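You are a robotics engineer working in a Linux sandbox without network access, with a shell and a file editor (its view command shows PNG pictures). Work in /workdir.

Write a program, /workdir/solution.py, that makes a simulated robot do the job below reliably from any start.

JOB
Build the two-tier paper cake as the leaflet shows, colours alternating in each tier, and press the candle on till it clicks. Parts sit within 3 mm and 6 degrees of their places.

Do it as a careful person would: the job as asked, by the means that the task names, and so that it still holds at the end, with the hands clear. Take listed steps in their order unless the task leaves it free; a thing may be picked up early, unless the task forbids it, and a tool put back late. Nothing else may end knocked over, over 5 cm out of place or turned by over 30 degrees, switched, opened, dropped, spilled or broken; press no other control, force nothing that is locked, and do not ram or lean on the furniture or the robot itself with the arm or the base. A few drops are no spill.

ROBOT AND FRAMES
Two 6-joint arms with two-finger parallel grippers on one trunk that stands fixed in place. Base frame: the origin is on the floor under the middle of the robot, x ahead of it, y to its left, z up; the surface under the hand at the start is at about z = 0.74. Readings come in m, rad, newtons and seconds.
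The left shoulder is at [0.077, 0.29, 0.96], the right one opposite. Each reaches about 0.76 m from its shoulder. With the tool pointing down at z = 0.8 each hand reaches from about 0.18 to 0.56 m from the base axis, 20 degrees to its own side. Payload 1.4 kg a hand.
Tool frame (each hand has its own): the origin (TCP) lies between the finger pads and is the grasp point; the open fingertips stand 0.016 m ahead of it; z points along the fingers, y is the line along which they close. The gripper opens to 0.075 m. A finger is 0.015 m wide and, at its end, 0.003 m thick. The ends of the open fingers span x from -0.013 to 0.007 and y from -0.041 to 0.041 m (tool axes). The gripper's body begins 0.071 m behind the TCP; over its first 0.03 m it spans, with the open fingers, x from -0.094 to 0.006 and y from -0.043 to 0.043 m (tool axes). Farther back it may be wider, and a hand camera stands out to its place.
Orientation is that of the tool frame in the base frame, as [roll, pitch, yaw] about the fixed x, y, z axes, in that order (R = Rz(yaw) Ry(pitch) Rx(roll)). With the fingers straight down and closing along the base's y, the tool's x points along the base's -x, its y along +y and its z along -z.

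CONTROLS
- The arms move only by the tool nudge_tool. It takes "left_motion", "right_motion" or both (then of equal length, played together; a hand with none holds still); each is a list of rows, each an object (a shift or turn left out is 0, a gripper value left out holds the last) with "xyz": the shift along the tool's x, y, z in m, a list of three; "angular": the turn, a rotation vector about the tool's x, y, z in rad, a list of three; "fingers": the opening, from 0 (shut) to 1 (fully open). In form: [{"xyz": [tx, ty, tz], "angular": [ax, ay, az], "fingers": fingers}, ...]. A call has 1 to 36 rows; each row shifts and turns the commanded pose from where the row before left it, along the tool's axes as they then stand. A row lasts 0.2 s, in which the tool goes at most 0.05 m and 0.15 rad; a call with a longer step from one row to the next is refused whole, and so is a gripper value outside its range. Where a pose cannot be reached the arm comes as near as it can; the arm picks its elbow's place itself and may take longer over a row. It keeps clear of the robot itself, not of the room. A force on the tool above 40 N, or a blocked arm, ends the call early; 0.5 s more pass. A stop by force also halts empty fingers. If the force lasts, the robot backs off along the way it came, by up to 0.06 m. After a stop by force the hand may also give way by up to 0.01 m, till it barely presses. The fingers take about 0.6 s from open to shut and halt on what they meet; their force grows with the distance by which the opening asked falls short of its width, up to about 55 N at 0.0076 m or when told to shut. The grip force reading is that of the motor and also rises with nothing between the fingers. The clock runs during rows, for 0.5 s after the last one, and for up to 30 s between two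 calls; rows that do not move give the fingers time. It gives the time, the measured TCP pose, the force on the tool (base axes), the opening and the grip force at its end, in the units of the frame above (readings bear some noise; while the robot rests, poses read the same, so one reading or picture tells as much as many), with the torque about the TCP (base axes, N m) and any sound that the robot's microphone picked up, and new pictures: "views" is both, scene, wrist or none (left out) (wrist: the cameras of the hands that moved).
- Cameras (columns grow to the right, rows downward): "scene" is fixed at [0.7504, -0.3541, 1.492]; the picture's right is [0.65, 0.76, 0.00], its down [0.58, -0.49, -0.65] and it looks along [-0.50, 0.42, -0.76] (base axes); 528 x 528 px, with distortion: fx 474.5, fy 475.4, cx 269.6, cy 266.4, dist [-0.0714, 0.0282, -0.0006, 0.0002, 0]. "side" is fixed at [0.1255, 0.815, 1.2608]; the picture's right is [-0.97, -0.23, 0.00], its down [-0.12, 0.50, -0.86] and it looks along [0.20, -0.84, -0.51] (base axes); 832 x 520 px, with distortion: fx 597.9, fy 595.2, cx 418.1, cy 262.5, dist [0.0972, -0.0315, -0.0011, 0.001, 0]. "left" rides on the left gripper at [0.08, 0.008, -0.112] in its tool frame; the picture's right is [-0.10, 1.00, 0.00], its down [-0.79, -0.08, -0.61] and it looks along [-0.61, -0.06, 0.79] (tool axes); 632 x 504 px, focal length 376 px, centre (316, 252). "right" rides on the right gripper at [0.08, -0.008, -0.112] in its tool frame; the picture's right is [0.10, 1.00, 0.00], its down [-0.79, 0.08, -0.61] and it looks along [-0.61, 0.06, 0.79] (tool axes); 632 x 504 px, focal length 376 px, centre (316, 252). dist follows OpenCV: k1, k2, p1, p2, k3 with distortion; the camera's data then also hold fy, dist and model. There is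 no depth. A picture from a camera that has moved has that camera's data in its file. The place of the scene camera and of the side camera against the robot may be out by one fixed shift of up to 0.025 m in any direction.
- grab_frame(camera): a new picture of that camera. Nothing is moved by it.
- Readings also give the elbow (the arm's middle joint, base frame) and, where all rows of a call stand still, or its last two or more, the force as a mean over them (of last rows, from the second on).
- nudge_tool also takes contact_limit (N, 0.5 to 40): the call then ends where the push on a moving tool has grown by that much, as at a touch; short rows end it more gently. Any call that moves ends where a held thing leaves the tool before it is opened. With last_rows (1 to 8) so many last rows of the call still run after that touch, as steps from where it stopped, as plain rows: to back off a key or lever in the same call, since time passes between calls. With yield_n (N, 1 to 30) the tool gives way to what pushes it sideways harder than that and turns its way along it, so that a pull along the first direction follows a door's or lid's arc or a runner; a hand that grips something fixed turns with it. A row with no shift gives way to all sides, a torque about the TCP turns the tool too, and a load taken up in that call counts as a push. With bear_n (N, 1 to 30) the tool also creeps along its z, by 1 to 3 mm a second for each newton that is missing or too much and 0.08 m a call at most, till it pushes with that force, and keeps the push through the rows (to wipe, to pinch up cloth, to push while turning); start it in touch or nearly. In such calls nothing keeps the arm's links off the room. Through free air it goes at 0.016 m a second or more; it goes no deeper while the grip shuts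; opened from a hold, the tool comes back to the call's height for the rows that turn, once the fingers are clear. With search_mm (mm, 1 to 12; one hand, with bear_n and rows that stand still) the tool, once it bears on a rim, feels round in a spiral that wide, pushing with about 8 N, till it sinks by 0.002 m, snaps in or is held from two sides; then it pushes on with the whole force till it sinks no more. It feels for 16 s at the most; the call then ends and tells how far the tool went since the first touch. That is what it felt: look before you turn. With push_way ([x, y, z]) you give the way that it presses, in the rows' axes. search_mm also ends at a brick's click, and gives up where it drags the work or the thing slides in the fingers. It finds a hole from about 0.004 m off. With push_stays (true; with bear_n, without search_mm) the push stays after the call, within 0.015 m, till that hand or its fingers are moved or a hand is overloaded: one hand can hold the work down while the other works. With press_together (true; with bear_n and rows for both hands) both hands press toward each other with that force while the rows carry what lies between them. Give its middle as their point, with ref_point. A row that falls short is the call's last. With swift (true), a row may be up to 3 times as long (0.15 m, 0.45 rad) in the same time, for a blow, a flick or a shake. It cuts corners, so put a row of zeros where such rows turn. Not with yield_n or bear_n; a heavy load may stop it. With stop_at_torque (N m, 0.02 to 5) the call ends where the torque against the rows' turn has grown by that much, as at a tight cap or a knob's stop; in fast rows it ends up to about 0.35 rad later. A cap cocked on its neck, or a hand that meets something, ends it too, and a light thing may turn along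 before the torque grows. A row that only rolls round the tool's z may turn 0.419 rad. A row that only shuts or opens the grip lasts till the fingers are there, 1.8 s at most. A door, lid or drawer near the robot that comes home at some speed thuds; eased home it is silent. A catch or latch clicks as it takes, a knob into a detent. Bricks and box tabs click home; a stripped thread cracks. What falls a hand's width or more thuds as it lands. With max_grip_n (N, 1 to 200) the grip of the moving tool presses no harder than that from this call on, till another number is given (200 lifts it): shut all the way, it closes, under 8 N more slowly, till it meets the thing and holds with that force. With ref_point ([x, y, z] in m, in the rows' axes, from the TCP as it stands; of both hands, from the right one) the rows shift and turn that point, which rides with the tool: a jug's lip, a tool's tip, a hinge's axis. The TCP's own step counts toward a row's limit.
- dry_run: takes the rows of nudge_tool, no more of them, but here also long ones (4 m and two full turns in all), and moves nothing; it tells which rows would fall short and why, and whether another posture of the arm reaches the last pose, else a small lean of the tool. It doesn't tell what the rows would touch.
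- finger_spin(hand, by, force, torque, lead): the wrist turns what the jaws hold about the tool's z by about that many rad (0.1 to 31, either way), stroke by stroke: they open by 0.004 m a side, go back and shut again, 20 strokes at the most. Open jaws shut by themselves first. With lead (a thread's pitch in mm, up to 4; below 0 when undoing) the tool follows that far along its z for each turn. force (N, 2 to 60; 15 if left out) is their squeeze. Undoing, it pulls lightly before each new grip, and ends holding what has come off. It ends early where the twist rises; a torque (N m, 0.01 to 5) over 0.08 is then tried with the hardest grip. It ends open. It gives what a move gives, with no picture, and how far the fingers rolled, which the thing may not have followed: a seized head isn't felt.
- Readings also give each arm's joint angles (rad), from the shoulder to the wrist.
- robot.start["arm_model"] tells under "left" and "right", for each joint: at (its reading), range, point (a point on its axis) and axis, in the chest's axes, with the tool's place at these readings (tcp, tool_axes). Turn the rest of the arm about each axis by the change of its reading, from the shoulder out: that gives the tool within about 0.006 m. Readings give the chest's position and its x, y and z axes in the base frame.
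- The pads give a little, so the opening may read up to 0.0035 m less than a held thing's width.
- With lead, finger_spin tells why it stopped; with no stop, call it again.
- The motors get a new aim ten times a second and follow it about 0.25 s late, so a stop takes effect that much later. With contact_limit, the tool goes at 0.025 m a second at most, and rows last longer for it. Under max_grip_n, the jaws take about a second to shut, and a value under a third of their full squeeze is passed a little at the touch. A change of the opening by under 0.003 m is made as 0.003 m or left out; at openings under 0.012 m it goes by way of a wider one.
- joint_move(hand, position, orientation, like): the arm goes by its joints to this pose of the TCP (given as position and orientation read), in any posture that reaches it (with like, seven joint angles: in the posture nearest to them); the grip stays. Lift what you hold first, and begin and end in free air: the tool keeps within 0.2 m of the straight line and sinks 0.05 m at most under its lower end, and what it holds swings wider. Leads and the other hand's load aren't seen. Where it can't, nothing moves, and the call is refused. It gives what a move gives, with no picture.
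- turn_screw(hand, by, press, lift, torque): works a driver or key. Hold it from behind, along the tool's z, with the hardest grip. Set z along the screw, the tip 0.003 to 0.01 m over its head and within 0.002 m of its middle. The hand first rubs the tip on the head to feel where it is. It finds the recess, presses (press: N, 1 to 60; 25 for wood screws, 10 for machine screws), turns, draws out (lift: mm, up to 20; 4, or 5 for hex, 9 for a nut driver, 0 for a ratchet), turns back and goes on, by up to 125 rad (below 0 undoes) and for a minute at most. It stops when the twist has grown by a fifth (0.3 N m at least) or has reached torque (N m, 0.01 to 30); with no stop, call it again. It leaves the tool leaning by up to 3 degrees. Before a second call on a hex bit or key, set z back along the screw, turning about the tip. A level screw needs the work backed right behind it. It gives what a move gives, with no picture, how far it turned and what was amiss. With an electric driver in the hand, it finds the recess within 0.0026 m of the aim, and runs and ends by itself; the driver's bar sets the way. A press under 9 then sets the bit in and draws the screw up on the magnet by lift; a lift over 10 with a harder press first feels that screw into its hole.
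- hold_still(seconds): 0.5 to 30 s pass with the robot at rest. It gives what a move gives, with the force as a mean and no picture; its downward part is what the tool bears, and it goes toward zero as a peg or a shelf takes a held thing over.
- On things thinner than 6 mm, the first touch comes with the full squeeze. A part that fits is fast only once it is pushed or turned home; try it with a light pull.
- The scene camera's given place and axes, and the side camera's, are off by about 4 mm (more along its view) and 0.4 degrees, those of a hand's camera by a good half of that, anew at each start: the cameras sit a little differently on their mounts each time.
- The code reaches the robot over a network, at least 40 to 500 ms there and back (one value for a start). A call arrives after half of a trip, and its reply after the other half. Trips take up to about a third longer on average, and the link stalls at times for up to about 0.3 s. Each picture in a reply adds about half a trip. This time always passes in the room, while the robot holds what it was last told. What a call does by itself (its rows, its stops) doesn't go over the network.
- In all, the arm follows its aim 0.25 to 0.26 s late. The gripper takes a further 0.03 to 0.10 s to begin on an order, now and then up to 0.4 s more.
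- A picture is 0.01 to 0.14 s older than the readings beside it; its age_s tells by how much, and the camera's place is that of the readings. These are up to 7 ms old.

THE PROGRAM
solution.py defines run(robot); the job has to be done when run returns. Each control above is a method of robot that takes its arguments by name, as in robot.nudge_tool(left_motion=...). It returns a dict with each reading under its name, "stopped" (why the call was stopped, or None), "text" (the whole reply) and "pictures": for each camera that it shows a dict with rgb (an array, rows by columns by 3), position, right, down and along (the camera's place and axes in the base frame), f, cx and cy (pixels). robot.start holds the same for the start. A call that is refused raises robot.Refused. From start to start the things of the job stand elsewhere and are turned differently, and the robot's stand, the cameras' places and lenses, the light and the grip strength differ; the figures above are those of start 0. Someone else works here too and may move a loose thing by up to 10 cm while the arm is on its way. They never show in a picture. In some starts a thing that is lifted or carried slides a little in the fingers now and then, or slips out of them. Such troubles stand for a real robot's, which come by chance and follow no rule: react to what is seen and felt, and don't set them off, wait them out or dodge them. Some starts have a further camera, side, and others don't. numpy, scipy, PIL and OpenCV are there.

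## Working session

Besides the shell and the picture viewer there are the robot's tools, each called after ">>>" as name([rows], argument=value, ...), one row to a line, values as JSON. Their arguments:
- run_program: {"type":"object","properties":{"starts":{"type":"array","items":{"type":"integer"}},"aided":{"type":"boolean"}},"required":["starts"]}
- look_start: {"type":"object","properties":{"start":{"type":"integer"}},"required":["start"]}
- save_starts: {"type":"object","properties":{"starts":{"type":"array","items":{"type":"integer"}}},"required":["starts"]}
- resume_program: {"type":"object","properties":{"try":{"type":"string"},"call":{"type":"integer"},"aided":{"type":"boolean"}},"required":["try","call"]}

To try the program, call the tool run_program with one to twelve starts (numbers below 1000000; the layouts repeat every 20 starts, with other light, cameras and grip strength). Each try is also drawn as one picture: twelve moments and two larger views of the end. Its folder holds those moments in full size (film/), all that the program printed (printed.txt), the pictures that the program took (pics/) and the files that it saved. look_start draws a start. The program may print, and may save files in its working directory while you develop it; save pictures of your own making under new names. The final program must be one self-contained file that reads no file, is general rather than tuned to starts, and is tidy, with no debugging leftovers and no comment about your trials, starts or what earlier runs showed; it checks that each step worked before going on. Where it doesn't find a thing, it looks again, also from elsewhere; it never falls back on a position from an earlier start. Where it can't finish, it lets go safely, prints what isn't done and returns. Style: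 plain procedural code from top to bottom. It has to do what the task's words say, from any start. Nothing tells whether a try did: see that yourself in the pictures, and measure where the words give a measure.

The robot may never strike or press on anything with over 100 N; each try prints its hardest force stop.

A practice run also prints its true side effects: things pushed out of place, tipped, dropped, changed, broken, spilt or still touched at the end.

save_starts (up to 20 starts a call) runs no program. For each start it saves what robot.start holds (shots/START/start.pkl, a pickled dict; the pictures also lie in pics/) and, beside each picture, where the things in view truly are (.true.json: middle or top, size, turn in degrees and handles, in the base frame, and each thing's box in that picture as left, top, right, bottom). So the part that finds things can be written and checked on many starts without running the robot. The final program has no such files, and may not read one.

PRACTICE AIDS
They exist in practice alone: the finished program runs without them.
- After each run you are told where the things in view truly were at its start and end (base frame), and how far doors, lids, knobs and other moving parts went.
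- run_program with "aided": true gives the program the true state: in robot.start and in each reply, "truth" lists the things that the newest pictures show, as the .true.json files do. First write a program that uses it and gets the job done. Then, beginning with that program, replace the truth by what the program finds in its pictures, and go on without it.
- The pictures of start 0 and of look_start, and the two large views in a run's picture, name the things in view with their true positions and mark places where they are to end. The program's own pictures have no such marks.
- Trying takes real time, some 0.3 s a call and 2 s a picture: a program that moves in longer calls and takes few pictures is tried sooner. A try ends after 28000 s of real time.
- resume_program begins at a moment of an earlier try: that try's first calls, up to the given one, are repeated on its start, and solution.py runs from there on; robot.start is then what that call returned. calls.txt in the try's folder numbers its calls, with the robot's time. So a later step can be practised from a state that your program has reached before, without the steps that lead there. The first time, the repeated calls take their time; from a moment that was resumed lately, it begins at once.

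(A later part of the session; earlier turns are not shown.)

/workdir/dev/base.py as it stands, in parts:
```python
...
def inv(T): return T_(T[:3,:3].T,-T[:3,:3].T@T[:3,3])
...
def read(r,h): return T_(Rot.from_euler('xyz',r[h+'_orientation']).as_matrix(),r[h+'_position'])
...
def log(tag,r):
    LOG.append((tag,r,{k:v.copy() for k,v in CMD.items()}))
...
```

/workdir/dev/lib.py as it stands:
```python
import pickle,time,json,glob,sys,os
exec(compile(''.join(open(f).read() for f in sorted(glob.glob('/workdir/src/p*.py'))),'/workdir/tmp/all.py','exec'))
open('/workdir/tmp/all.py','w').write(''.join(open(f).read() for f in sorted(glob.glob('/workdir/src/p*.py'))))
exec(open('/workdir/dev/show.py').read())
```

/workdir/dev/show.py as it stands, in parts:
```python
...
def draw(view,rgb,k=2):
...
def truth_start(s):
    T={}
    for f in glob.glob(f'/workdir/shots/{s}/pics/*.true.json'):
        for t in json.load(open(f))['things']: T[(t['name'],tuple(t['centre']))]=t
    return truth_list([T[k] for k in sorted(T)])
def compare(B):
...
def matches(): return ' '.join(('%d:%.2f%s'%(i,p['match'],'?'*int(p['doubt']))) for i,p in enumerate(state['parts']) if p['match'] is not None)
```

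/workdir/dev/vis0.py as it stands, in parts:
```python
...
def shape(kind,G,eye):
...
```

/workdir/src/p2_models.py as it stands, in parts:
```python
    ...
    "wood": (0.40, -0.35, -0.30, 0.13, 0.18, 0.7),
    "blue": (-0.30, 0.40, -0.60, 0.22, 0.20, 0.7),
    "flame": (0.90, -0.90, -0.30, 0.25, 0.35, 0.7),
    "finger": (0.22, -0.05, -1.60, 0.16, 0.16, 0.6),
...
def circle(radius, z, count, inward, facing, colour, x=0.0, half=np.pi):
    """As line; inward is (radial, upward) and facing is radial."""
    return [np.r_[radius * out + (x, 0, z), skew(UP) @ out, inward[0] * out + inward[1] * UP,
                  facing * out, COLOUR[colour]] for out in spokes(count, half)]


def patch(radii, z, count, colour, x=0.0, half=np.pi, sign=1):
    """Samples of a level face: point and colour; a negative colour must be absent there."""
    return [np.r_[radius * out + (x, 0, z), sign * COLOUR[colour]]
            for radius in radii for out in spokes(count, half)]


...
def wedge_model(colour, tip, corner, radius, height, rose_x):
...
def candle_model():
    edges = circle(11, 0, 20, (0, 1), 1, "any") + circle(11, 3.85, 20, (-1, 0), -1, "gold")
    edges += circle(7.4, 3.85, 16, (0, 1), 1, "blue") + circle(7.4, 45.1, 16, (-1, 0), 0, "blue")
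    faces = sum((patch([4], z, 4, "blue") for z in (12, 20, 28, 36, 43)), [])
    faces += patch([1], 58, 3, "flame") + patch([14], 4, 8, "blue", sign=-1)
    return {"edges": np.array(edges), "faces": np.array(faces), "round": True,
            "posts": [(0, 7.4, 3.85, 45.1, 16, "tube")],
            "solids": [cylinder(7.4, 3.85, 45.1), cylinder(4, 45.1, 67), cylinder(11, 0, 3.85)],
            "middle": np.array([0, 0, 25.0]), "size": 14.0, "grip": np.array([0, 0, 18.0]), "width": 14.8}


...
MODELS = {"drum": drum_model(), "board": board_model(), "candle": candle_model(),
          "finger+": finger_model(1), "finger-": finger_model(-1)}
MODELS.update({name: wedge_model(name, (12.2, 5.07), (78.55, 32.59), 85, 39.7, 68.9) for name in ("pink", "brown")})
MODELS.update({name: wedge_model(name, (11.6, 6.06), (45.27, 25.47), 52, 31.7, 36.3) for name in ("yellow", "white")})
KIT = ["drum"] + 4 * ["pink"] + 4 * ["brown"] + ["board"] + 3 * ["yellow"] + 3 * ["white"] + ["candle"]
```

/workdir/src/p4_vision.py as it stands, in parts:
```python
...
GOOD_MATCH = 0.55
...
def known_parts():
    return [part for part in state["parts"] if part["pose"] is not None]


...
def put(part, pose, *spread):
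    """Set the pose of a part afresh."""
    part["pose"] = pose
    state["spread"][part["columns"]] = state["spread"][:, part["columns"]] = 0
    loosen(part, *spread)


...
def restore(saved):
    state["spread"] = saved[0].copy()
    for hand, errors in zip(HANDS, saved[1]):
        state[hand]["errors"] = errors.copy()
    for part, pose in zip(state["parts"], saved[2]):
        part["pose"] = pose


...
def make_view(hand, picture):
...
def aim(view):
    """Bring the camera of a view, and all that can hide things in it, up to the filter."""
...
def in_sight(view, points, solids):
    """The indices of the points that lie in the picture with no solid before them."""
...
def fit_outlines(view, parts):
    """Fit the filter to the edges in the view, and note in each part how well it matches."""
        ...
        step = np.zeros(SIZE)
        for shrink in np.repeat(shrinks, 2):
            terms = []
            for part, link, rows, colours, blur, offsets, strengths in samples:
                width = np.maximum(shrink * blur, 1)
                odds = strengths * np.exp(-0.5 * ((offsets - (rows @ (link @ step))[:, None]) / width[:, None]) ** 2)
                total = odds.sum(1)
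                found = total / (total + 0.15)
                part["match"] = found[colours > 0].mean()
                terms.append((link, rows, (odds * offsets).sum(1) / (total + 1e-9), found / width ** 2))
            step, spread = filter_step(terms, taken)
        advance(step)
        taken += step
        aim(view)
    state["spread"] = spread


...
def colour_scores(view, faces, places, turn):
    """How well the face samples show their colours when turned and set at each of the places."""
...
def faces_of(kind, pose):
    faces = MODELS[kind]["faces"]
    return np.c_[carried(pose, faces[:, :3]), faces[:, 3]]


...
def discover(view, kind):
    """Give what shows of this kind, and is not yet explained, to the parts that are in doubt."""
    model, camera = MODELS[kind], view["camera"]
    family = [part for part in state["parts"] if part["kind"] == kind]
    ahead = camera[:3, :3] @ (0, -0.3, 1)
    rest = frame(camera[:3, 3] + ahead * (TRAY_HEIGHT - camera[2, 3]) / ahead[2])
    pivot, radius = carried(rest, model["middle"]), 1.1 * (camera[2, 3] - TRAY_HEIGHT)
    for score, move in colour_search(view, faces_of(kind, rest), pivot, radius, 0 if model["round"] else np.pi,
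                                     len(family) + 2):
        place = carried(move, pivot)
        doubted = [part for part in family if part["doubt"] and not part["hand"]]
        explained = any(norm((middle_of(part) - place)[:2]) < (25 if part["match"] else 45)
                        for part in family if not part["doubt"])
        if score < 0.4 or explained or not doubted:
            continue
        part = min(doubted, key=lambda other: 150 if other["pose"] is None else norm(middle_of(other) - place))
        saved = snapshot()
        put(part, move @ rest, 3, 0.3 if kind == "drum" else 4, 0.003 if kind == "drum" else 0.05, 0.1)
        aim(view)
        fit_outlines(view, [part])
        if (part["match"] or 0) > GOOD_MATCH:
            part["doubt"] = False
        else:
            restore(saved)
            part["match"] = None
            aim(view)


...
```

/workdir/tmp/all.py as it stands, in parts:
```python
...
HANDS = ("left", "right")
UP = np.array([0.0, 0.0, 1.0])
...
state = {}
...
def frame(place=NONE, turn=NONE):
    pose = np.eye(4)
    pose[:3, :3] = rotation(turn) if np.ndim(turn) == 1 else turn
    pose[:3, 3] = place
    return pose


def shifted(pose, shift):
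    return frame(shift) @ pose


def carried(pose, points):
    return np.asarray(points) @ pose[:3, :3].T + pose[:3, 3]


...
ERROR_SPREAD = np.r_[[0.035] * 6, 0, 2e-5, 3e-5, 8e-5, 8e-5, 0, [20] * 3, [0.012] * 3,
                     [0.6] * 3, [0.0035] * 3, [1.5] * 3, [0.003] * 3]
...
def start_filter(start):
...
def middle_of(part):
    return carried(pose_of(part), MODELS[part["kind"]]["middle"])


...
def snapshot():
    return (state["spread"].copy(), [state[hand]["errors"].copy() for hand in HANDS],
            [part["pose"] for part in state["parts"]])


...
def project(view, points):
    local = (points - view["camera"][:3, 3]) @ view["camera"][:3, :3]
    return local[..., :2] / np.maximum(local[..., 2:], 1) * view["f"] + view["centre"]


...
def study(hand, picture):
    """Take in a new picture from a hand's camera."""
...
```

View /workdir/tmp/m.png

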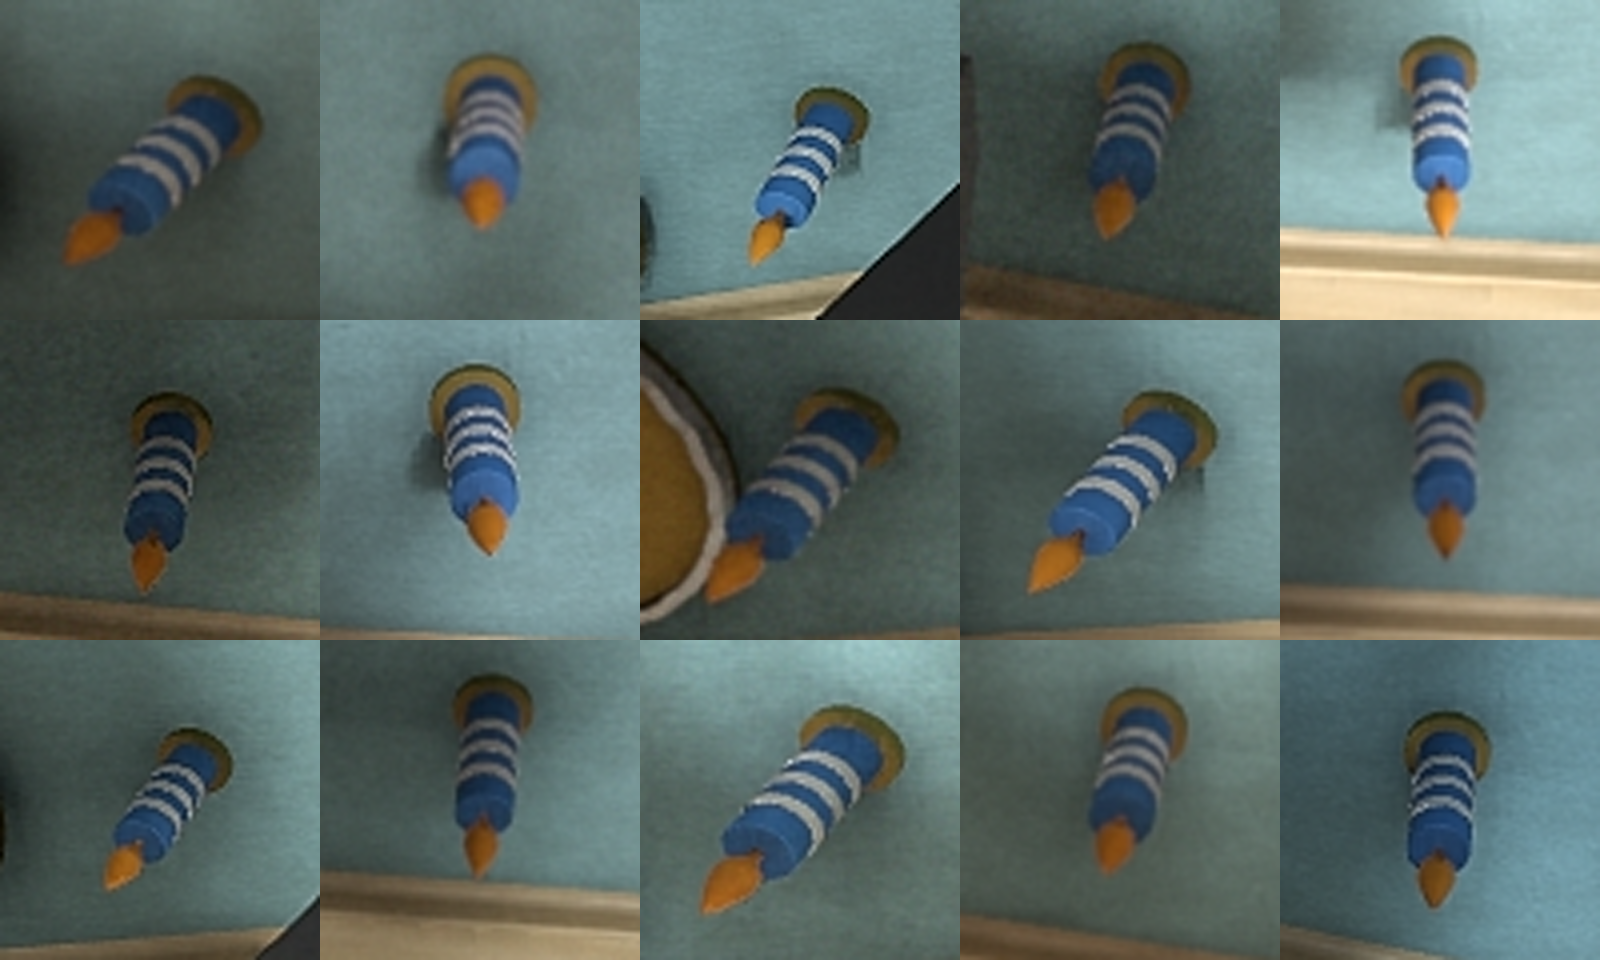

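```bash
cd /workdir; python3 - <<'E'
s=open('src/p2_models.py').read()
s=s.replace('''    "blue": (-0.30, 0.40, -0.60, 0.22, 0.20, 0.7),
''','''    "blue": (-0.25, 0.37, -0.55, 0.16, 0.11, 0.7),
    "wax": (-0.03, 0.22, -0.35, 0.22, 0.13, 0.7),
''')
s=s.replace('(0, 7.4, 3.85, 45.1, 16, "tube")','(0, 7.4, 3.85, 45.1, 16, "wax")')
open('src/p2_models.py','w').write(s)
E
cat > dev/t_log.py <<'E'
exec(open('/workdir/dev/lib.py').read())
run_=sys.argv[1];s=int(run_.split('start')[1]);L=pickle.load(open(f'/workdir/runs/{run_}/log.pkl','rb'))
start_filter(L[0][1]);B=truth_start(s);prof=[];V=[]
for i,(tag,r,_) in enumerate(L):
    state['reply']=r
    for h in HANDS:
        if h in (r.get('pictures') or {}):
            t=time.time();v=study(h,r['pictures'][h]);pr,e,g=compare(B)
            print(i,h,'%.1fs'%(time.time()-t),matches(),'' if e is None else np.abs(e).max(0))
            cv2.imwrite(f'/workdir/tmp/l_{s}_{i}_{h}.png',draw(v,r['pictures'][h]['rgb']))
            V.append((i,h,snapshot(),r))
            c=state['parts'][16]
            if c['match'] and not c['doubt']:
                ray=(carried(inv(c['pose']),v['camera'][:3,3]))*(1,1,0);ray/=norm(ray)
                P=carried(c['pose'],ray*7.4+np.arange(0,46,1.)[:,None]*UP);px=project(v,P).astype(np.float32)
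                prof.append(cv2.remap(v['tint'],px[None],None,cv2.INTER_LINEAR)[0])
                print('   flame',cv2.remap(v['tint'],project(v,carried(c['pose'],[[0,0,56.]])).astype(np.float32)[None],None,cv2.INTER_LINEAR)[0], 'view elev',np.degrees(np.arctan2(*(lambda d:(d[2],norm(d[:2])))(v['camera'][:3,3]-middle_of(c)))).round())
print(g);print(np.c_[[i for i,*_ in pr],e])
for h in HANDS: print(h,state[h]['errors']/np.maximum(ERROR_SPREAD,1e-9))
if prof: print(np.c_[np.arange(46),np.median(prof,0)].T)
pickle.dump(V,open(f'/workdir/tmp/V{s}.pkl','wb'))
E
OMP_NUM_THREADS=1 python3 dev/t_log.py 005_start4 > tmp/a.txt & OMP_NUM_THREADS=1 python3 dev/t_log.py 003_start10 > tmp/b.txt; wait; cat tmp/a.txt tmp/b.txt
```

```text
0 left 3.0s 0:0.73 1:0.80 2:0.78 3:0.78 5:0.76 6:0.76 [0.87 0.29 1.63 0.47 1.25]
0 right 2.4s 0:0.76 9:0.75 10:0.80 11:0.62 13:0.62 16:0.67 [  2.96   3.56   2.8  125.59   4.25]
   flame [[ 0.67 -1.09 -0.25]] view elev 67.0
2 left 1.2s 3:0.75 6:0.78 [  2.98   3.5    2.87 125.68   4.24]
3 left 1.2s 3:0.76 6:0.80 [  2.98   3.47   2.88 125.69   4.23]
4 left 1.2s 3:0.77 6:0.81 [  2.98   3.45   2.89 125.69   4.23]
5 left 1.2s 3:0.79 6:0.81 [  2.98   3.45   2.89 125.68   4.22]
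7 right 1.2s 9:0.59 [  2.95   3.44   3.48 125.63   4.19]
8 right 1.2s 9:0.63 [  2.94   3.46   3.46 125.6    4.2 ]
9 right 1.1s 9:0.71 [  2.94   3.5    3.3  125.56   4.23]
10 right 1.1s 9:0.73 [  2.94   3.53   3.18 125.53   4.26]
14 right 1.4s 0:0.72 1:0.70 2:0.72 3:0.65 4:0.75 5:0.64 6:0.59 7:0.69 8:0.70 14:0.60 [ 95.56 492.28   2.82 129.47   4.28]
17 right 0.9s 0:0.72 1:0.69 2:0.72 3:0.65 4:0.77 5:0.69 6:0.65 7:0.68 8:0.74 [ 95.46 492.28   2.92 129.51   4.27]
20 right 1.3s 0:0.71 1:0.70 2:0.71 3:0.66 4:0.73 6:0.62 7:0.69 8:0.75 [ 95.45 492.26   3.08 129.5    4.28]
24 left 0.9s 0:0.83 1:0.79 2:0.70 4:0.78 5:0.77 6:0.82 [ 95.45 492.26   3.   129.5    4.28]
25 left 0.9s 0:0.71 1:0.73 2:0.74 4:0.74 5:0.74 6:0.62 [ 95.45 492.27   3.01 129.51   4.28]
26 left 1.1s 0:0.75 1:0.77 2:0.75 3:0.85 4:0.74 5:0.71 6:0.77 10:0.66 11:0.73 13:0.62 [ 95.48 492.31   1.99 129.55   3.67]
27 left 1.0s 0:0.76 1:0.83 2:0.81 5:0.75 6:0.77 14:0.01? [ 95.47 492.31   1.93 129.55   3.68]
28 left 0.9s 0:0.76 1:0.76 2:0.76 3:0.85 5:0.77 6:0.78 [ 95.46 492.31   1.88 129.55   3.68]
29 left 1.1s 0:0.73 1:0.80 2:0.73 3:0.75 4:0.79 5:0.78 6:0.76 7:0.70 8:0.74 [ 95.39 492.75   1.92 129.56   4.98]
30 left 0.7s 1:0.80 2:0.80 3:0.72 5:0.78 6:0.73 7:0.65 8:0.68 [ 95.48 492.74   1.93 129.55   4.12]
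31 left 0.7s 1:0.82 2:0.82 3:0.75 5:0.74 6:0.70 7:0.70 8:0.68 [ 95.54 492.72   1.91 129.55   3.67]
32 left 0.7s 1:0.79 2:0.81 3:0.76 4:0.77 5:0.68 6:0.74 7:0.70 8:0.77 [ 95.55 492.73   1.9  129.55   3.67]
33 left 0.8s 0:0.74 1:0.80 2:0.78 3:0.83 4:0.77 5:0.68 6:0.63 7:0.79 [ 95.55 492.7    1.82 129.54   3.67]
34 left 0.5s 0:0.75 4:0.77 5:0.75 8:0.73 [ 95.56 492.71   1.83 129.55   3.68]
35 left 0.5s 0:0.74 4:0.78 5:0.74 8:0.72 [ 95.56 492.73   1.82 129.55   3.68]
36 left 0.5s 0:0.75 4:0.78 5:0.74 8:0.76 [ 95.57 492.74   1.81 129.55   3.69]
37 left 0.5s 0:0.73 4:0.79 5:0.75 9:0.76 [ 95.57 492.75   1.21 129.56   3.72]
38 left 0.5s 0:0.71 4:0.78 5:0.70 9:0.75 [ 95.57 492.76   1.22 129.56   3.72]
39 left 0.6s 0:0.77 2:0.78 4:0.80 5:0.71 [ 95.57 492.76   1.23 129.56   3.72]
41 right 0.6s 9:0.68 11:0.57 13:0.57 15:0.70 16:0.70 [ 97.11 494.21   4.88 134.8    6.17]
   flame [[ 0.68 -1.29 -0.14]] view elev 52.0
42 right 0.7s 9:0.71 11:0.56 16:0.74 [ 97.17 494.32   4.15 134.85   6.13]
   flame [[ 0.7  -1.34 -0.25]] view elev 51.0
43 right 0.7s 0:0.84 9:0.72 10:0.80 14:0.59 16:0.71 [  4.5    5.1    4.56 134.24   6.12]
   flame [[ 0.6  -0.67 -0.49]] view elev 52.0
44 right 0.8s 0:0.75 9:0.72 10:0.79 14:0.59 16:0.68 [  4.23   5.41   4.35 134.29   6.14]
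   flame [[ 0.7  -1.22 -0.24]] view elev 56.0
45 right 0.4s 0:0.75 2:0.85 6:0.60 9:0.69 10:0.77 14:0.66 16:0.69 [  4.22   5.44   4.11 134.32   6.2 ]
   flame [[ 0.7  -1.2  -0.39]] view elev 47.0
46 right 0.7s 0:0.72 4:0.84 8:0.67 9:0.65 10:0.76 12:0.75 14:0.66 16:0.71 [  4.88   5.31   4.01 134.24   8.03]
   flame [[ 0.73 -1.18 -0.58]] view elev 44.0
47 right 0.8s 0:0.72 9:0.64 10:0.76 12:0.77 14:0.61 16:0.72 [  4.85   5.33   3.96 134.     8.11]
   flame [[ 0.71 -1.22 -0.39]] view elev 45.0
48 right 0.8s 0:0.74 10:0.77 12:0.75 15:0.56 16:0.71 [  7.91   7.7    5.17 122.78   8.1 ]
   flame [[ 0.74 -1.2  -0.54]] view elev 49.0
50 right 0.9s 0:0.74 9:0.72 10:0.74 11:0.55 12:0.73 14:0.61 15:0.58 16:0.65 [  3.41   4.14   4.52 122.52   7.75]
   flame [[ 0.7  -1.21 -0.79]] view elev 39.0
51 right 0.6s 0:0.74 9:0.73 10:0.78 11:0.75 14:0.77 16:0.56 [  3.73   4.15   4.52 122.49   6.44]
   flame [[ 0.71 -1.26 -0.75]] view elev 46.0
52 right 0.5s 0:0.75 2:0.84 5:0.80 6:0.74 9:0.73 10:0.79 14:0.77 16:0.58 [  3.69   4.12   4.48 122.5    6.46]
   flame [[ 0.72 -1.24 -0.78]] view elev 44.0
53 right 0.5s 0:0.77 3:0.73 4:0.83 7:0.70 8:0.74 9:0.82 10:0.78 12:0.80 14:0.80 16:0.60 [  3.68   4.07   4.5  122.51   6.46]
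   flame [[ 0.69 -1.13 -0.95]] view elev 51.0
54 right 0.5s 0:0.75 10:0.79 16:0.63 [  3.68   4.08   4.47 122.5    6.46]
   flame [[ 0.69 -1.02 -0.75]] view elev 61.0
55 right 0.5s 0:0.77 10:0.76 12:0.75 16:0.57 [  3.68   4.07   4.51 122.5    6.47]
   flame [[ 0.68 -1.15 -0.15]] view elev 74.0
56 right 0.4s 0:0.74 4:0.85 10:0.81 12:0.72 [  3.68   4.08   4.5  122.5    6.46]
57 right 0.4s 0:0.78 1:0.74 3:0.62 10:0.77 12:0.75 15:0.63 [  3.63   4.06   4.5  122.5    6.58]
[  3.58 -10.85  -0.72  -1.74]
[[   0.     -0.17    0.      0.7     0.      0.1 ]
 [   1.     -0.34   -0.03    0.89    0.18    0.47]
 [   2.      0.16   -0.42    0.66    0.29    0.15]
 [   3.      0.6    -0.07    0.2     0.24    0.69]
 [   4.     -0.5     0.68    0.97    0.32    0.51]
 [   5.     -0.2    -0.07    0.36    0.14    0.3 ]
 [   6.      0.34    0.29   -0.03    0.23    0.22]
 [   7.      0.17    1.06    0.01    0.18    0.09]
 [   8.      0.06    0.87    0.39   -0.26    1.22]
 [   9.     -1.49   -0.04    0.32    0.      0.25]
 [  10.     -1.2     0.49    0.24    0.15    0.28]
 [  11.     -1.21   -0.51    0.     -0.92    0.95]
 [  12.     -1.49    0.44    0.34    0.19    0.9 ]
 [  13.      2.     -4.06   -4.5  -122.5     6.27]
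 [  14.     -0.36   -0.24   -0.37   -0.36    1.02]
 [  15.      3.63    1.62   -0.16 -119.31    6.58]]
left [-0.59  0.41  0.07  0.15  0.63 -0.76  0.    0.44 -0.05 -0.53 -0.14  0.    0.01 -1.01  0.11 -0.19 -0.65  0.23 -1.36 -0.9   1.15 -0.13 -0.36  0.72  0.83  0.51 -1.13 -0.3
  1.01  0.49]
right [ 0.37  0.21  0.25  1.54 -0.46  0.37  0.   -0.28 -0.44 -1.17 -0.78  0.    1.56 -0.92 -0.03 -0.46 -1.31  0.89 -0.53  0.47 -0.21 -0.03 -0.32  0.04  0.21  0.76 -1.86 -0.71
  0.11  0.67]
[[ 0.    1.    2.    3.    4.    5.    6.    7.    8.    9.   10.   11.   12.   13.   14.   15.   16.   17.   18.   19.   20.   21.   22.   23.   24.   25.   26.
  27.   28.   29.   30.   31.   32.   33.   34.   35.   36.   37.   38.   39.   40.   41.   42.   43.   44.   45.  ]
 [ 0.34  0.34  0.32  0.25  0.13 -0.02 -0.19 -0.32 -0.39 -0.4  -0.4  -0.37 -0.3  -0.19 -0.04  0.09  0.15  0.18  0.17  0.13  0.03 -0.08 -0.14 -0.05  0.07  0.15  0.19
   0.18  0.14  0.03 -0.1  -0.16 -0.06  0.08  0.15  0.19  0.19  0.14  0.03 -0.14 -0.29 -0.35 -0.36 -0.37 -0.37 -0.34]
 [-0.57 -0.45 -0.31 -0.14  0.08  0.22  0.33  0.38  0.4   0.4   0.4   0.4   0.37  0.33  0.25  0.13  0.05  0.01  0.03  0.09  0.19  0.28  0.31  0.25  0.13  0.05  0.01
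   0.03  0.09  0.2   0.31  0.33  0.27  0.16  0.06  0.01  0.01  0.08  0.19  0.32  0.38  0.41  0.41  0.41  0.42  0.41]
 [-0.45 -0.44 -0.47 -0.55 -0.76 -1.01 -1.06 -1.05 -1.04 -1.02 -1.   -0.96 -0.92 -0.87 -0.73 -0.51 -0.35 -0.31 -0.31 -0.43 -0.64 -0.73 -0.79 -0.67 -0.45 -0.31 -0.28
  -0.29 -0.29 -0.48 -0.77 -0.73 -0.63 -0.44 -0.31 -0.26 -0.23 -0.32 -0.49 -0.67 -0.73 -0.71 -0.7  -0.68 -0.63 -0.46]]
0 left 2.7s 0:0.75 1:0.82 2:0.79 3:0.61 4:0.82 5:0.77 6:0.76 [0.98 1.01 1.42 1.46 2.91]
0 right 1.9s 0:0.78 2:0.81 10:0.79 11:0.61 12:0.77 13:0.81 14:0.75 15:0.59 16:0.67 [  3.05   1.87   1.44 120.54   3.01]
   flame [[ 0.65 -0.83 -0.97]] view elev 51.0
1 right 0.8s 10:0.76 11:0.62 12:0.79 13:0.84 14:0.81 15:0.62 16:0.71 [  2.99   2.1    1.87 120.37   3.47]
   flame [[ 0.67 -1.18 -0.22]] view elev 45.0
2 left 0.8s 0:0.73 1:0.85 2:0.82 5:0.76 6:0.79 10:0.76 16:0.69 [  2.83   1.96   1.86 120.34   3.65]
   flame [[ 0.65 -1.17 -0.2 ]] view elev 52.0
3 left 0.6s 0:0.79 2:0.82 5:0.75 6:0.83 16:0.74 [  2.83   1.94   1.61 120.34   3.65]
   flame [[ 0.66 -1.27 -0.21]] view elev 53.0
4 left 1.0s  [  2.83   1.94   1.61 120.34   3.65]
5 left 0.9s  [  2.83   1.94   1.61 120.34   3.65]
6 left 0.8s  [  2.83   1.94   1.61 120.34   3.65]
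7 left 0.6s 0:0.73 1:0.74 2:0.82 5:0.77 6:0.76 [  2.82   2.01   1.65 120.33   3.64]
8 left 0.9s 0:0.77 2:0.83 5:0.84 11:0.57 13:0.68 15:0.57 [  6.77   5.36   1.79 120.27   3.06]
9 left 0.3s 0:0.78 4:0.85 [  6.75   5.35   1.77 120.25   3.02]
10 left 0.6s 0:0.74 1:0.79 2:0.78 3:0.72 5:0.77 6:0.77 [  6.78   5.31   0.97 120.24   3.  ]
11 left 0.5s 0:0.77 1:0.83 2:0.77 3:0.77 4:0.82 5:0.81 6:0.80 [  6.79   5.35   0.88 120.25   3.  ]
12 left 0.4s 1:0.84 2:0.80 3:0.77 5:0.83 6:0.79 7:0.69 [  6.8    5.42   0.91 120.27   3.01]
13 left 0.4s 0:0.81 1:0.76 2:0.80 3:0.86 4:0.79 5:0.76 6:0.64 7:0.61 8:0.79 [  6.82   5.41   0.79 120.28   3.01]
14 left 0.3s 0:0.76 1:0.80 2:0.72 3:0.80 4:0.79 5:0.77 6:0.78 7:0.73 8:0.78 [  6.82   5.42   0.75 120.28   3.  ]
15 right 0.2s 9:0.73 16:0.77 [  7.12   5.44   1.08 120.17   3.02]
   flame [[ 0.7  -1.2  -0.35]] view elev 58.0
16 right 0.1s 9:0.73 16:0.77 [  7.09   5.45   0.76 120.17   3.02]
   flame [[ 0.71 -1.2  -0.44]] view elev 52.0
17 right 0.1s 9:0.73 16:0.76 [  7.07   5.43   0.82 120.17   3.03]
   flame [[ 0.68 -1.14 -0.35]] view elev 38.0
18 right 0.5s 0:0.77 9:0.75 10:0.79 12:0.78 13:0.83 14:0.82 15:0.55 [  6.97   5.34   0.77 120.05   3.08]
19 right 0.8s 0:0.78 9:0.74 10:0.78 12:0.76 13:0.79 14:0.82 15:0.59 [  6.88   5.41   3.95 126.91   3.09]
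20 right 0.6s 9:0.70 10:0.66 12:0.76 14:0.72 [  6.88   5.41   3.92 126.91   3.09]
21 right 0.6s 0:0.79 9:0.74 16:0.74 [  6.91   5.41   3.93 126.91   3.1 ]
   flame [[ 0.67 -1.26 -0.1 ]] view elev 67.0
22 right 0.4s 0:0.76 9:0.74 16:0.74 [  6.92   5.41   3.9  126.91   3.11]
   flame [[ 0.69 -1.07 -0.64]] view elev 46.0
23 right 1.4s 0:0.57 1:0.07? 2:0.17? 5:0.82 [  7.95  11.35   5.48 126.89   3.02]
24 right 1.3s 5:0.58 16:0.03? [ 22.35  71.48   3.49 127.04   4.85]
[  7.74 -21.42  -0.61   0.31]
[[   0.      9.25   14.05    1.55    0.      0.19]
 [   1.      0.68    3.21    0.2    -0.35    0.4 ]
 [   2.      1.32    3.45   -0.68   -0.3     0.26]
 [   3.      1.65    3.35    0.25   -0.63    1.1 ]
 [   4.      0.86    3.82    0.33   -0.54    1.21]
 [   5.    -22.35  -71.48    1.78   -6.33    4.85]
 [   6.      1.69    3.72   -0.83   -0.35    0.33]
 [   7.      0.77    3.86    0.4     0.55    2.53]
 [   8.      0.54    3.82   -0.18   -0.5     0.44]
 [   9.     -1.61    2.73   -0.81    0.      0.07]
 [  10.     -0.32    4.16   -1.     -0.47    0.32]
 [  11.      7.38    9.51   -0.47 -119.09    3.02]
 [  12.     -1.37    3.43   -1.37   -0.35    0.51]
 [  13.     -1.75    3.23   -1.4    -0.46    0.54]
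 [  14.     -0.64    3.48   -1.26   -0.63    1.32]
 [  15.      3.91    5.69    3.49 -127.04    2.79]]
left [ 0.11 -0.    0.77  1.67  0.22  1.05  0.   -0.8   0.27 -0.07 -0.56  0.    1.58 -0.77  0.07  0.66 -0.65 -0.72  1.2  -0.61  0.24  0.25 -0.34  1.37  0.61 -1.02  0.49  0.65
 -0.65  0.44]
right [-0.07 -0.3   0.34  0.53 -0.25  0.85  0.   -3.05 -1.14 -1.09 -0.77  0.    0.83 -0.82  0.11 -0.91 -1.15 -0.58 -0.06  0.11  0.94  0.04 -0.06  0.18  2.04 -1.36 -0.32  0.85
 -0.59 -1.32]
[[ 0.    1.    2.    3.    4.    5.    6.    7.    8.    9.   10.   11.   12.   13.   14.   15.   16.   17.   18.   19.   20.   21.   22.   23.   24.   25.   26.
  27.   28.   29.   30.   31.   32.   33.   34.   35.   36.   37.   38.   39.   40.   41.   42.   43.   44.   45.  ]
 [ 0.31  0.32  0.3   0.24  0.09 -0.04 -0.19 -0.31 -0.37 -0.37 -0.37 -0.37 -0.36 -0.29 -0.19 -0.01  0.1   0.14  0.14  0.12 -0.01 -0.16 -0.25 -0.16 -0.04  0.09  0.15
   0.15  0.11  0.03 -0.1  -0.2  -0.17 -0.05  0.08  0.14  0.16  0.14  0.06 -0.08 -0.22 -0.33 -0.36 -0.36 -0.38 -0.38]
 [-0.59 -0.51 -0.38 -0.23 -0.04  0.17  0.34  0.39  0.4   0.41  0.4   0.41  0.4   0.36  0.29  0.17  0.07  0.03  0.05  0.08  0.18  0.28  0.32  0.32  0.22  0.13  0.05
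   0.02  0.07  0.14  0.26  0.33  0.33  0.24  0.12  0.06  0.03  0.06  0.15  0.27  0.37  0.41  0.41  0.42  0.44  0.43]
 [-0.49 -0.45 -0.45 -0.53 -0.78 -0.93 -0.99 -0.97 -0.93 -0.9  -0.87 -0.85 -0.82 -0.79 -0.72 -0.53 -0.28 -0.18 -0.15 -0.1  -0.42 -0.59 -0.66 -0.64 -0.52 -0.17 -0.11
  -0.01  0.   -0.19 -0.46 -0.5  -0.56 -0.43 -0.18 -0.08  0.01  0.02 -0.27 -0.48 -0.46 -0.49 -0.48 -0.47 -0.48 -0.45]]
```

```bash
cd /workdir; python3 - <<'E'
s=open('src/p2_models.py').read()
s=s.replace('"flame": (0.90, -0.90, -0.30, 0.25, 0.35, 0.7)','"flame": (0.70, -1.10, -0.35, 0.14, 0.30, 0.7)')
s=s.replace('''    faces = sum((patch([4], z, 4, "blue") for z in (12, 20, 28, 36, 43)), [])
''','''    edges += circle(7.5, 15, 14, (0, -1), 1, "blue") + circle(7.5, 38, 14, (0, 1), 1, "blue")
    faces = sum((patch([4], z, 4, "wax") for z in (10, 18, 26, 34)), []) + patch([4], 41, 6, "blue")
''')
s=s.replace('"posts": [(0, 7.4, 3.85, 45.1, 16, "wax")]','"posts": [(0, 7.4, 3.85, 45.1, 16, "wax"), (0, 4.1, 53, 58, 3, "flame")]')
open('src/p2_models.py','w').write(s)
s=open('src/p4_vision.py').read()
s=s.replace('''                part["match"] = found[colours > 0].mean()
''','''                part["match"] = found[colours > 0].mean()
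                part["dbg"] = (total, colours, odds, offsets - (rows @ (link @ step))[:, None])
''')
s=s.replace('''        put(part, move @ rest, 3, 0.3 if kind == "drum" else 4, 0.003 if kind == "drum" else 0.05, 0.1)
        aim(view)
        fit_outlines(view, [part])
        if (part["match"] or 0) > GOOD_MATCH:
            part["doubt"] = False
        else:
            restore(saved)
            part["match"] = None
            aim(view)
''','''        best = (0.64, saved, None)
        for turn in (0, -2.1, 2.1) if kind in SMALL else (0,):
            restore(saved)
            put(part, move @ rest @ frame(model["middle"] + (4, 0, 0), turn * UP) @ frame(-model["middle"] - (4, 0, 0)),
                3, 0.3 if kind == "drum" else 4, 0.003 if kind == "drum" else 0.05, 0.1)
            aim(view)
            fit_outlines(view, [part])
            if (part["match"] or 0) > best[0]:
                best = (part["match"], snapshot(), part["match"])
        restore(best[1])
        part.update(match=best[2], doubt=best[2] is None)
        aim(view)
''')
open('src/p4_vision.py','w').write(s)
s=open('src/p2_models.py').read()
s=s.replace('''MODELS.update({name: wedge_model(name, (12.2, 5.07), (78.55, 32.59), 85, 39.7, 68.9) for name in ("pink", "brown")})
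MODELS.update({name: wedge_model(name, (11.6, 6.06), (45.27, 25.47), 52, 31.7, 36.3) for name in ("yellow", "white")})
''','''LARGE, SMALL = ("pink", "brown"), ("yellow", "white")
MODELS.update({name: wedge_model(name, (12.2, 5.07), (78.55, 32.59), 85, 39.7, 68.9) for name in LARGE})
MODELS.update({name: wedge_model(name, (11.6, 6.06), (45.27, 25.47), 52, 31.7, 36.3) for name in SMALL})
''')
open('src/p2_models.py','w').write(s)
E
cat > dev/t_match.py <<'E'
exec(open('/workdir/dev/lib.py').read())
rng=np.random.default_rng(0);R={};EDGE={}
def measures(v,p):
    tot,col,odds,e=p['dbg'];t=tot[col>0];f=faces_of(p['kind'],p['pose']);f=f[in_sight(v,f[:,:3],v['near']+v['far'])] if p['kind']!='candle' else f
    cs=colour_scores(v,f,np.zeros((1,3)),0)[0] if len(f) else np.nan
    return [p['match'],t.mean(),(t>.3).mean(),np.sqrt(t).mean(),(tot>.15).mean(),cs]
for s,run_ in((4,'005_start4'),(10,'003_start10')):
    L=pickle.load(open(f'/workdir/runs/{run_}/log.pkl','rb'));start_filter(L[0][1])
    for i,h,sn,r in pickle.load(open(f'/workdir/tmp/V{s}.pkl','rb')):
        if s==10 and i>22: break
        state['reply']=r;restore(sn);v=make_view(h,r['pictures'][h])
        for p in known_parts():
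            k=p['kind'];m=MODELS[k]['middle']+(4,0,0);restore(sn);aim(v);T=p['pose'];fit_outlines(v,[p])
            if p['match'] is None: continue
            R.setdefault((k,'true'),[]).append(measures(v,p));T=p['pose']
            a=rng.uniform(0,7);alts=[('shift',shifted(T,rng.uniform(7,20)*np.array([np.cos(a),np.sin(a),0])))]
            if k in SMALL: alts+=[('turn',T@frame(m,rng.choice([-2.1,2.1])*UP)@frame(-m))]
            for n,TT in alts:
                restore(sn);put(p,TT,*((3,4,.05,.1) if n=='turn' else(1,1,.02,.03)));aim(v);fit_outlines(v,[p])
                if p['match'] is not None and (n=='turn' or norm(p['pose'][:3,3]-T[:3,3])>4): R.setdefault((k,n),[]).append(measures(v,p))
for k in sorted(R):
    a=np.array(R[k]);print(str(k).ljust(22),len(a),' | '.join(' '.join('%.2f'%x for x in np.nanpercentile(a[:,j],[2,15,50] if k[1]=='true' else [50,85,98])) for j in range(a.shape[1])))
E
OMP_NUM_THREADS=1 python3 dev/t_log.py 005_start4 > tmp/a.txt & OMP_NUM_THREADS=1 python3 dev/t_log.py 003_start10 > tmp/b.txt; wait; grep -v flame tmp/a.txt | tail -55 | head -50;  OMP_NUM_THREADS=1 python3 dev/t_match.py
```

```text
30 left 0.8s 1:0.80 2:0.80 3:0.73 5:0.78 6:0.73 7:0.66 8:0.73 [0.55 0.8  0.7  0.66 1.78]
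31 left 0.7s 1:0.82 2:0.82 3:0.75 5:0.74 6:0.70 7:0.69 8:0.69 [0.53 0.78 0.7  0.66 1.78]
32 left 0.8s 1:0.79 2:0.81 3:0.76 4:0.77 5:0.68 6:0.74 7:0.69 8:0.80 [0.5  0.81 0.68 0.66 1.78]
33 left 0.8s 0:0.74 1:0.81 2:0.78 3:0.83 4:0.76 5:0.68 6:0.63 7:0.79 [0.49 0.79 0.69 0.66 1.79]
34 left 0.5s 0:0.74 4:0.77 5:0.75 8:0.77 [0.48 0.8  0.67 0.66 1.79]
35 left 0.5s 0:0.74 4:0.78 5:0.74 8:0.74 [0.48 0.81 0.68 0.66 1.79]
36 left 0.5s 0:0.75 4:0.78 5:0.74 8:0.77 [0.47 0.81 0.71 0.66 1.79]
37 left 0.5s 0:0.73 4:0.79 5:0.75 9:0.74 [0.47 0.79 0.73 0.64 1.8 ]
38 left 0.5s 0:0.71 4:0.78 5:0.70 9:0.76 [0.47 0.76 0.74 0.64 1.8 ]
39 left 0.7s 0:0.77 2:0.78 4:0.80 5:0.71 [0.47 0.76 0.74 0.64 1.8 ]
41 right 0.6s 9:0.68 11:0.79 13:0.73 14:0.69 15:0.73 16:0.73 [0.79 0.9  0.83 1.41 3.64]
42 right 0.4s 9:0.71 11:0.73 16:0.75 [0.76 0.9  0.73 1.42 3.62]
43 right 0.4s 0:0.84 9:0.73 10:0.80 11:0.72 13:0.78 16:0.71 [0.76 0.91 0.7  1.4  3.62]
44 right 0.4s 0:0.75 9:0.72 10:0.79 13:0.84 16:0.70 [0.75 0.9  0.73 1.4  3.63]
45 right 0.4s 0:0.75 2:0.85 6:0.60 9:0.69 10:0.76 13:0.81 16:0.70 [0.75 0.87 0.75 1.4  3.64]
46 right 0.4s 0:0.72 4:0.84 8:0.69 9:0.65 10:0.79 12:0.75 13:0.83 16:0.72 [0.85 0.82 0.63 1.39 3.62]
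47 right 0.2s 0:0.72 9:0.64 10:0.76 12:0.77 13:0.78 15:0.76 16:0.72 [0.62 0.83 0.63 0.46 1.94]
48 right 0.1s 0:0.74 10:0.77 12:0.75 13:0.70 15:0.77 16:0.73 [0.63 0.82 0.66 0.46 1.6 ]
50 right 0.7s 0:0.74 9:0.72 10:0.74 12:0.73 13:0.79 14:0.69 15:0.76 16:0.65 [0.47 0.81 0.7  0.45 1.44]
51 right 0.1s 0:0.74 9:0.73 10:0.77 11:0.76 13:0.76 16:0.60 [0.49 0.81 0.7  0.46 1.45]
52 right 0.2s 0:0.75 2:0.84 5:0.80 6:0.74 9:0.73 10:0.79 13:0.74 16:0.60 [0.5  0.85 0.67 0.45 1.46]
53 right 0.1s 0:0.77 3:0.74 4:0.83 7:0.70 8:0.75 9:0.82 10:0.79 12:0.81 13:0.79 16:0.64 [0.51 0.85 0.66 0.45 1.46]
54 right 0.1s 0:0.75 10:0.79 16:0.66 [0.51 0.85 0.67 0.45 1.46]
55 right 0.3s 0:0.77 10:0.76 12:0.75 [0.54 0.85 0.68 0.45 1.47]
56 right 0.2s 0:0.74 4:0.85 10:0.81 12:0.73 [0.55 0.86 0.68 0.45 1.47]
57 right 0.2s 0:0.78 1:0.74 3:0.62 10:0.77 12:0.75 15:0.79 [0.57 0.88 0.7  0.45 1.46]
[  1.76 -11.91  -0.33  -1.32]
[[ 0.    0.29 -0.1   0.29  0.    0.08]
 [ 1.   -0.43 -0.12  0.27  0.32  0.43]
 [ 2.    0.25 -0.29  0.07  0.43  0.17]
 [ 3.    0.3  -0.14 -0.45  0.36  0.64]
 [ 4.   -0.47  0.34  0.45  0.45  0.54]
 [ 5.   -0.13 -0.17 -0.21  0.28  0.28]
 [ 6.    0.25  0.44 -0.68  0.37  0.19]
 [ 7.   -0.15  0.88 -0.7   0.34  0.05]
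 [ 8.    0.26  0.28  0.03  0.07  0.37]
 [ 9.   -0.21 -0.04  0.16  0.    0.23]
 [10.   -0.29  0.22  0.01  0.3   0.3 ]
 [11.    0.19 -0.78  0.11 -0.1   0.36]
 [12.   -0.57  0.02  0.11  0.34  0.91]
 [13.    0.37 -0.08  0.18  0.25  0.5 ]
 [14.   -0.02 -0.11  0.16  0.21  0.54]
 [15.    0.35 -0.34  0.21  0.27  1.46]]
left [-0.45  0.42  0.07  0.14  0.63 -0.76  0.    0.45 -0.08 -0.53 -0.09  0.   -0.01 -1.01  0.12 -0.24 -0.62  0.2  -1.33 -0.92  1.15 -0.14 -0.4   0.7   0.82  0.5  -1.13 -0.34
  1.02  0.5 ]
right [ 0.51  0.36  0.35  1.47 -0.41  0.45  0.   -0.54 -0.2  -1.27 -1.09  0.    1.45 -0.95  0.01  0.01 -1.59  0.41 -1.    0.42  0.04 -0.5  -0.74  0.18  0.29  0.79 -1.85 -0.62
 -0.16  0.7 ]
[[ 0.    1.    2.    3.    4.    5.    6.    7.    8.    9.   10.   11.   12.   13.   14.   15.   16.   17.   18.   19.   20.   21.   22.   23.   24.   25.   26.
  27.   28.   29.   30.   31.   32.   33.   34.   35.   36.   37.   38.   39.   40.   41.   42.   43.   44.   45.  ]
 [ 0.33  0.34  0.31  0.26  0.15 -0.01 -0.18 -0.32 -0.39 -0.4  -0.4  -0.37 -0.31 -0.2  -0.06  0.09  0.15  0.18  0.17  0.13  0.03 -0.09 -0.16 -0.06  0.07  0.15  0.19
('board', 'shift')     26 0.21 0.40 0.49 | 0.10 0.24 0.35 | 0.12 0.34 0.48 | 0.21 0.38 0.47 | 0.20 0.51 0.54 | 0.52 0.77 0.88
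('board', 'true')      26 0.65 0.70 0.73 | 0.45 0.56 0.65 | 0.77 0.80 0.85 | 0.62 0.71 0.76 | 0.77 0.81 0.85 | 0.52 0.65 0.82
('brown', 'shift')     81 0.28 0.52 0.71 | 0.15 0.33 0.58 | 0.22 0.49 0.82 | 0.26 0.48 0.70 | 0.36 0.59 0.88 | 0.36 0.61 0.87
('brown', 'true')      88 0.59 0.68 0.75 | 0.35 0.43 0.55 | 0.49 0.73 0.89 | 0.54 0.62 0.72 | 0.72 0.82 0.93 | 0.54 0.61 0.77
('candle', 'shift')    24 0.15 0.19 0.42 | 0.06 0.09 0.24 | 0.06 0.16 0.39 | 0.16 0.19 0.39 | 0.13 0.21 0.49 | 0.01 0.02 0.43
('candle', 'true')     24 0.57 0.64 0.71 | 0.37 0.41 0.54 | 0.51 0.67 0.78 | 0.54 0.59 0.70 | 0.65 0.81 0.88 | 0.00 0.58 0.70
('drum', 'shift')      45 0.26 0.47 0.76 | 0.15 0.32 0.71 | 0.19 0.47 0.89 | 0.25 0.45 0.81 | 0.27 0.54 0.91 | 0.59 0.80 0.88
('drum', 'true')       47 0.71 0.73 0.75 | 0.58 0.61 0.67 | 0.80 0.83 0.87 | 0.72 0.74 0.78 | 0.83 0.84 0.88 | 0.37 0.78 0.86
('pink', 'shift')      93 0.24 0.41 0.80 | 0.15 0.30 0.79 | 0.19 0.40 0.92 | 0.24 0.42 0.86 | 0.27 0.46 0.95 | 0.29 0.52 0.85
('pink', 'true')       97 0.65 0.73 0.78 | 0.47 0.59 0.72 | 0.69 0.82 0.89 | 0.63 0.74 0.82 | 0.82 0.88 0.93 | 0.17 0.60 0.79
('white', 'shift')     32 0.15 0.28 0.35 | 0.08 0.16 0.25 | 0.10 0.21 0.28 | 0.17 0.28 0.35 | 0.19 0.26 0.38 | 0.16 0.38 0.50
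('white', 'true')      35 0.68 0.72 0.78 | 0.51 0.58 0.68 | 0.74 0.79 0.90 | 0.67 0.71 0.81 | 0.83 0.88 0.95 | 0.50 0.65 0.79
('white', 'turn')      35 0.60 0.65 0.68 | 0.43 0.50 0.53 | 0.62 0.69 0.74 | 0.60 0.64 0.67 | 0.68 0.77 0.84 | 0.75 0.82 0.88
('yellow', 'shift')    42 0.15 0.24 0.43 | 0.07 0.14 0.30 | 0.09 0.18 0.40 | 0.15 0.24 0.43 | 0.19 0.26 0.45 | 0.11 0.26 0.51
('yellow', 'true')     46 0.65 0.73 0.77 | 0.42 0.56 0.62 | 0.57 0.79 0.87 | 0.60 0.73 0.77 | 0.81 0.90 0.94 | 0.45 0.60 0.76
('yellow', 'turn')     46 0.57 0.62 0.65 | 0.38 0.45 0.47 | 0.58 0.65 0.72 | 0.54 0.60 0.63 | 0.65 0.72 0.84 | 0.73 0.82 0.88
```

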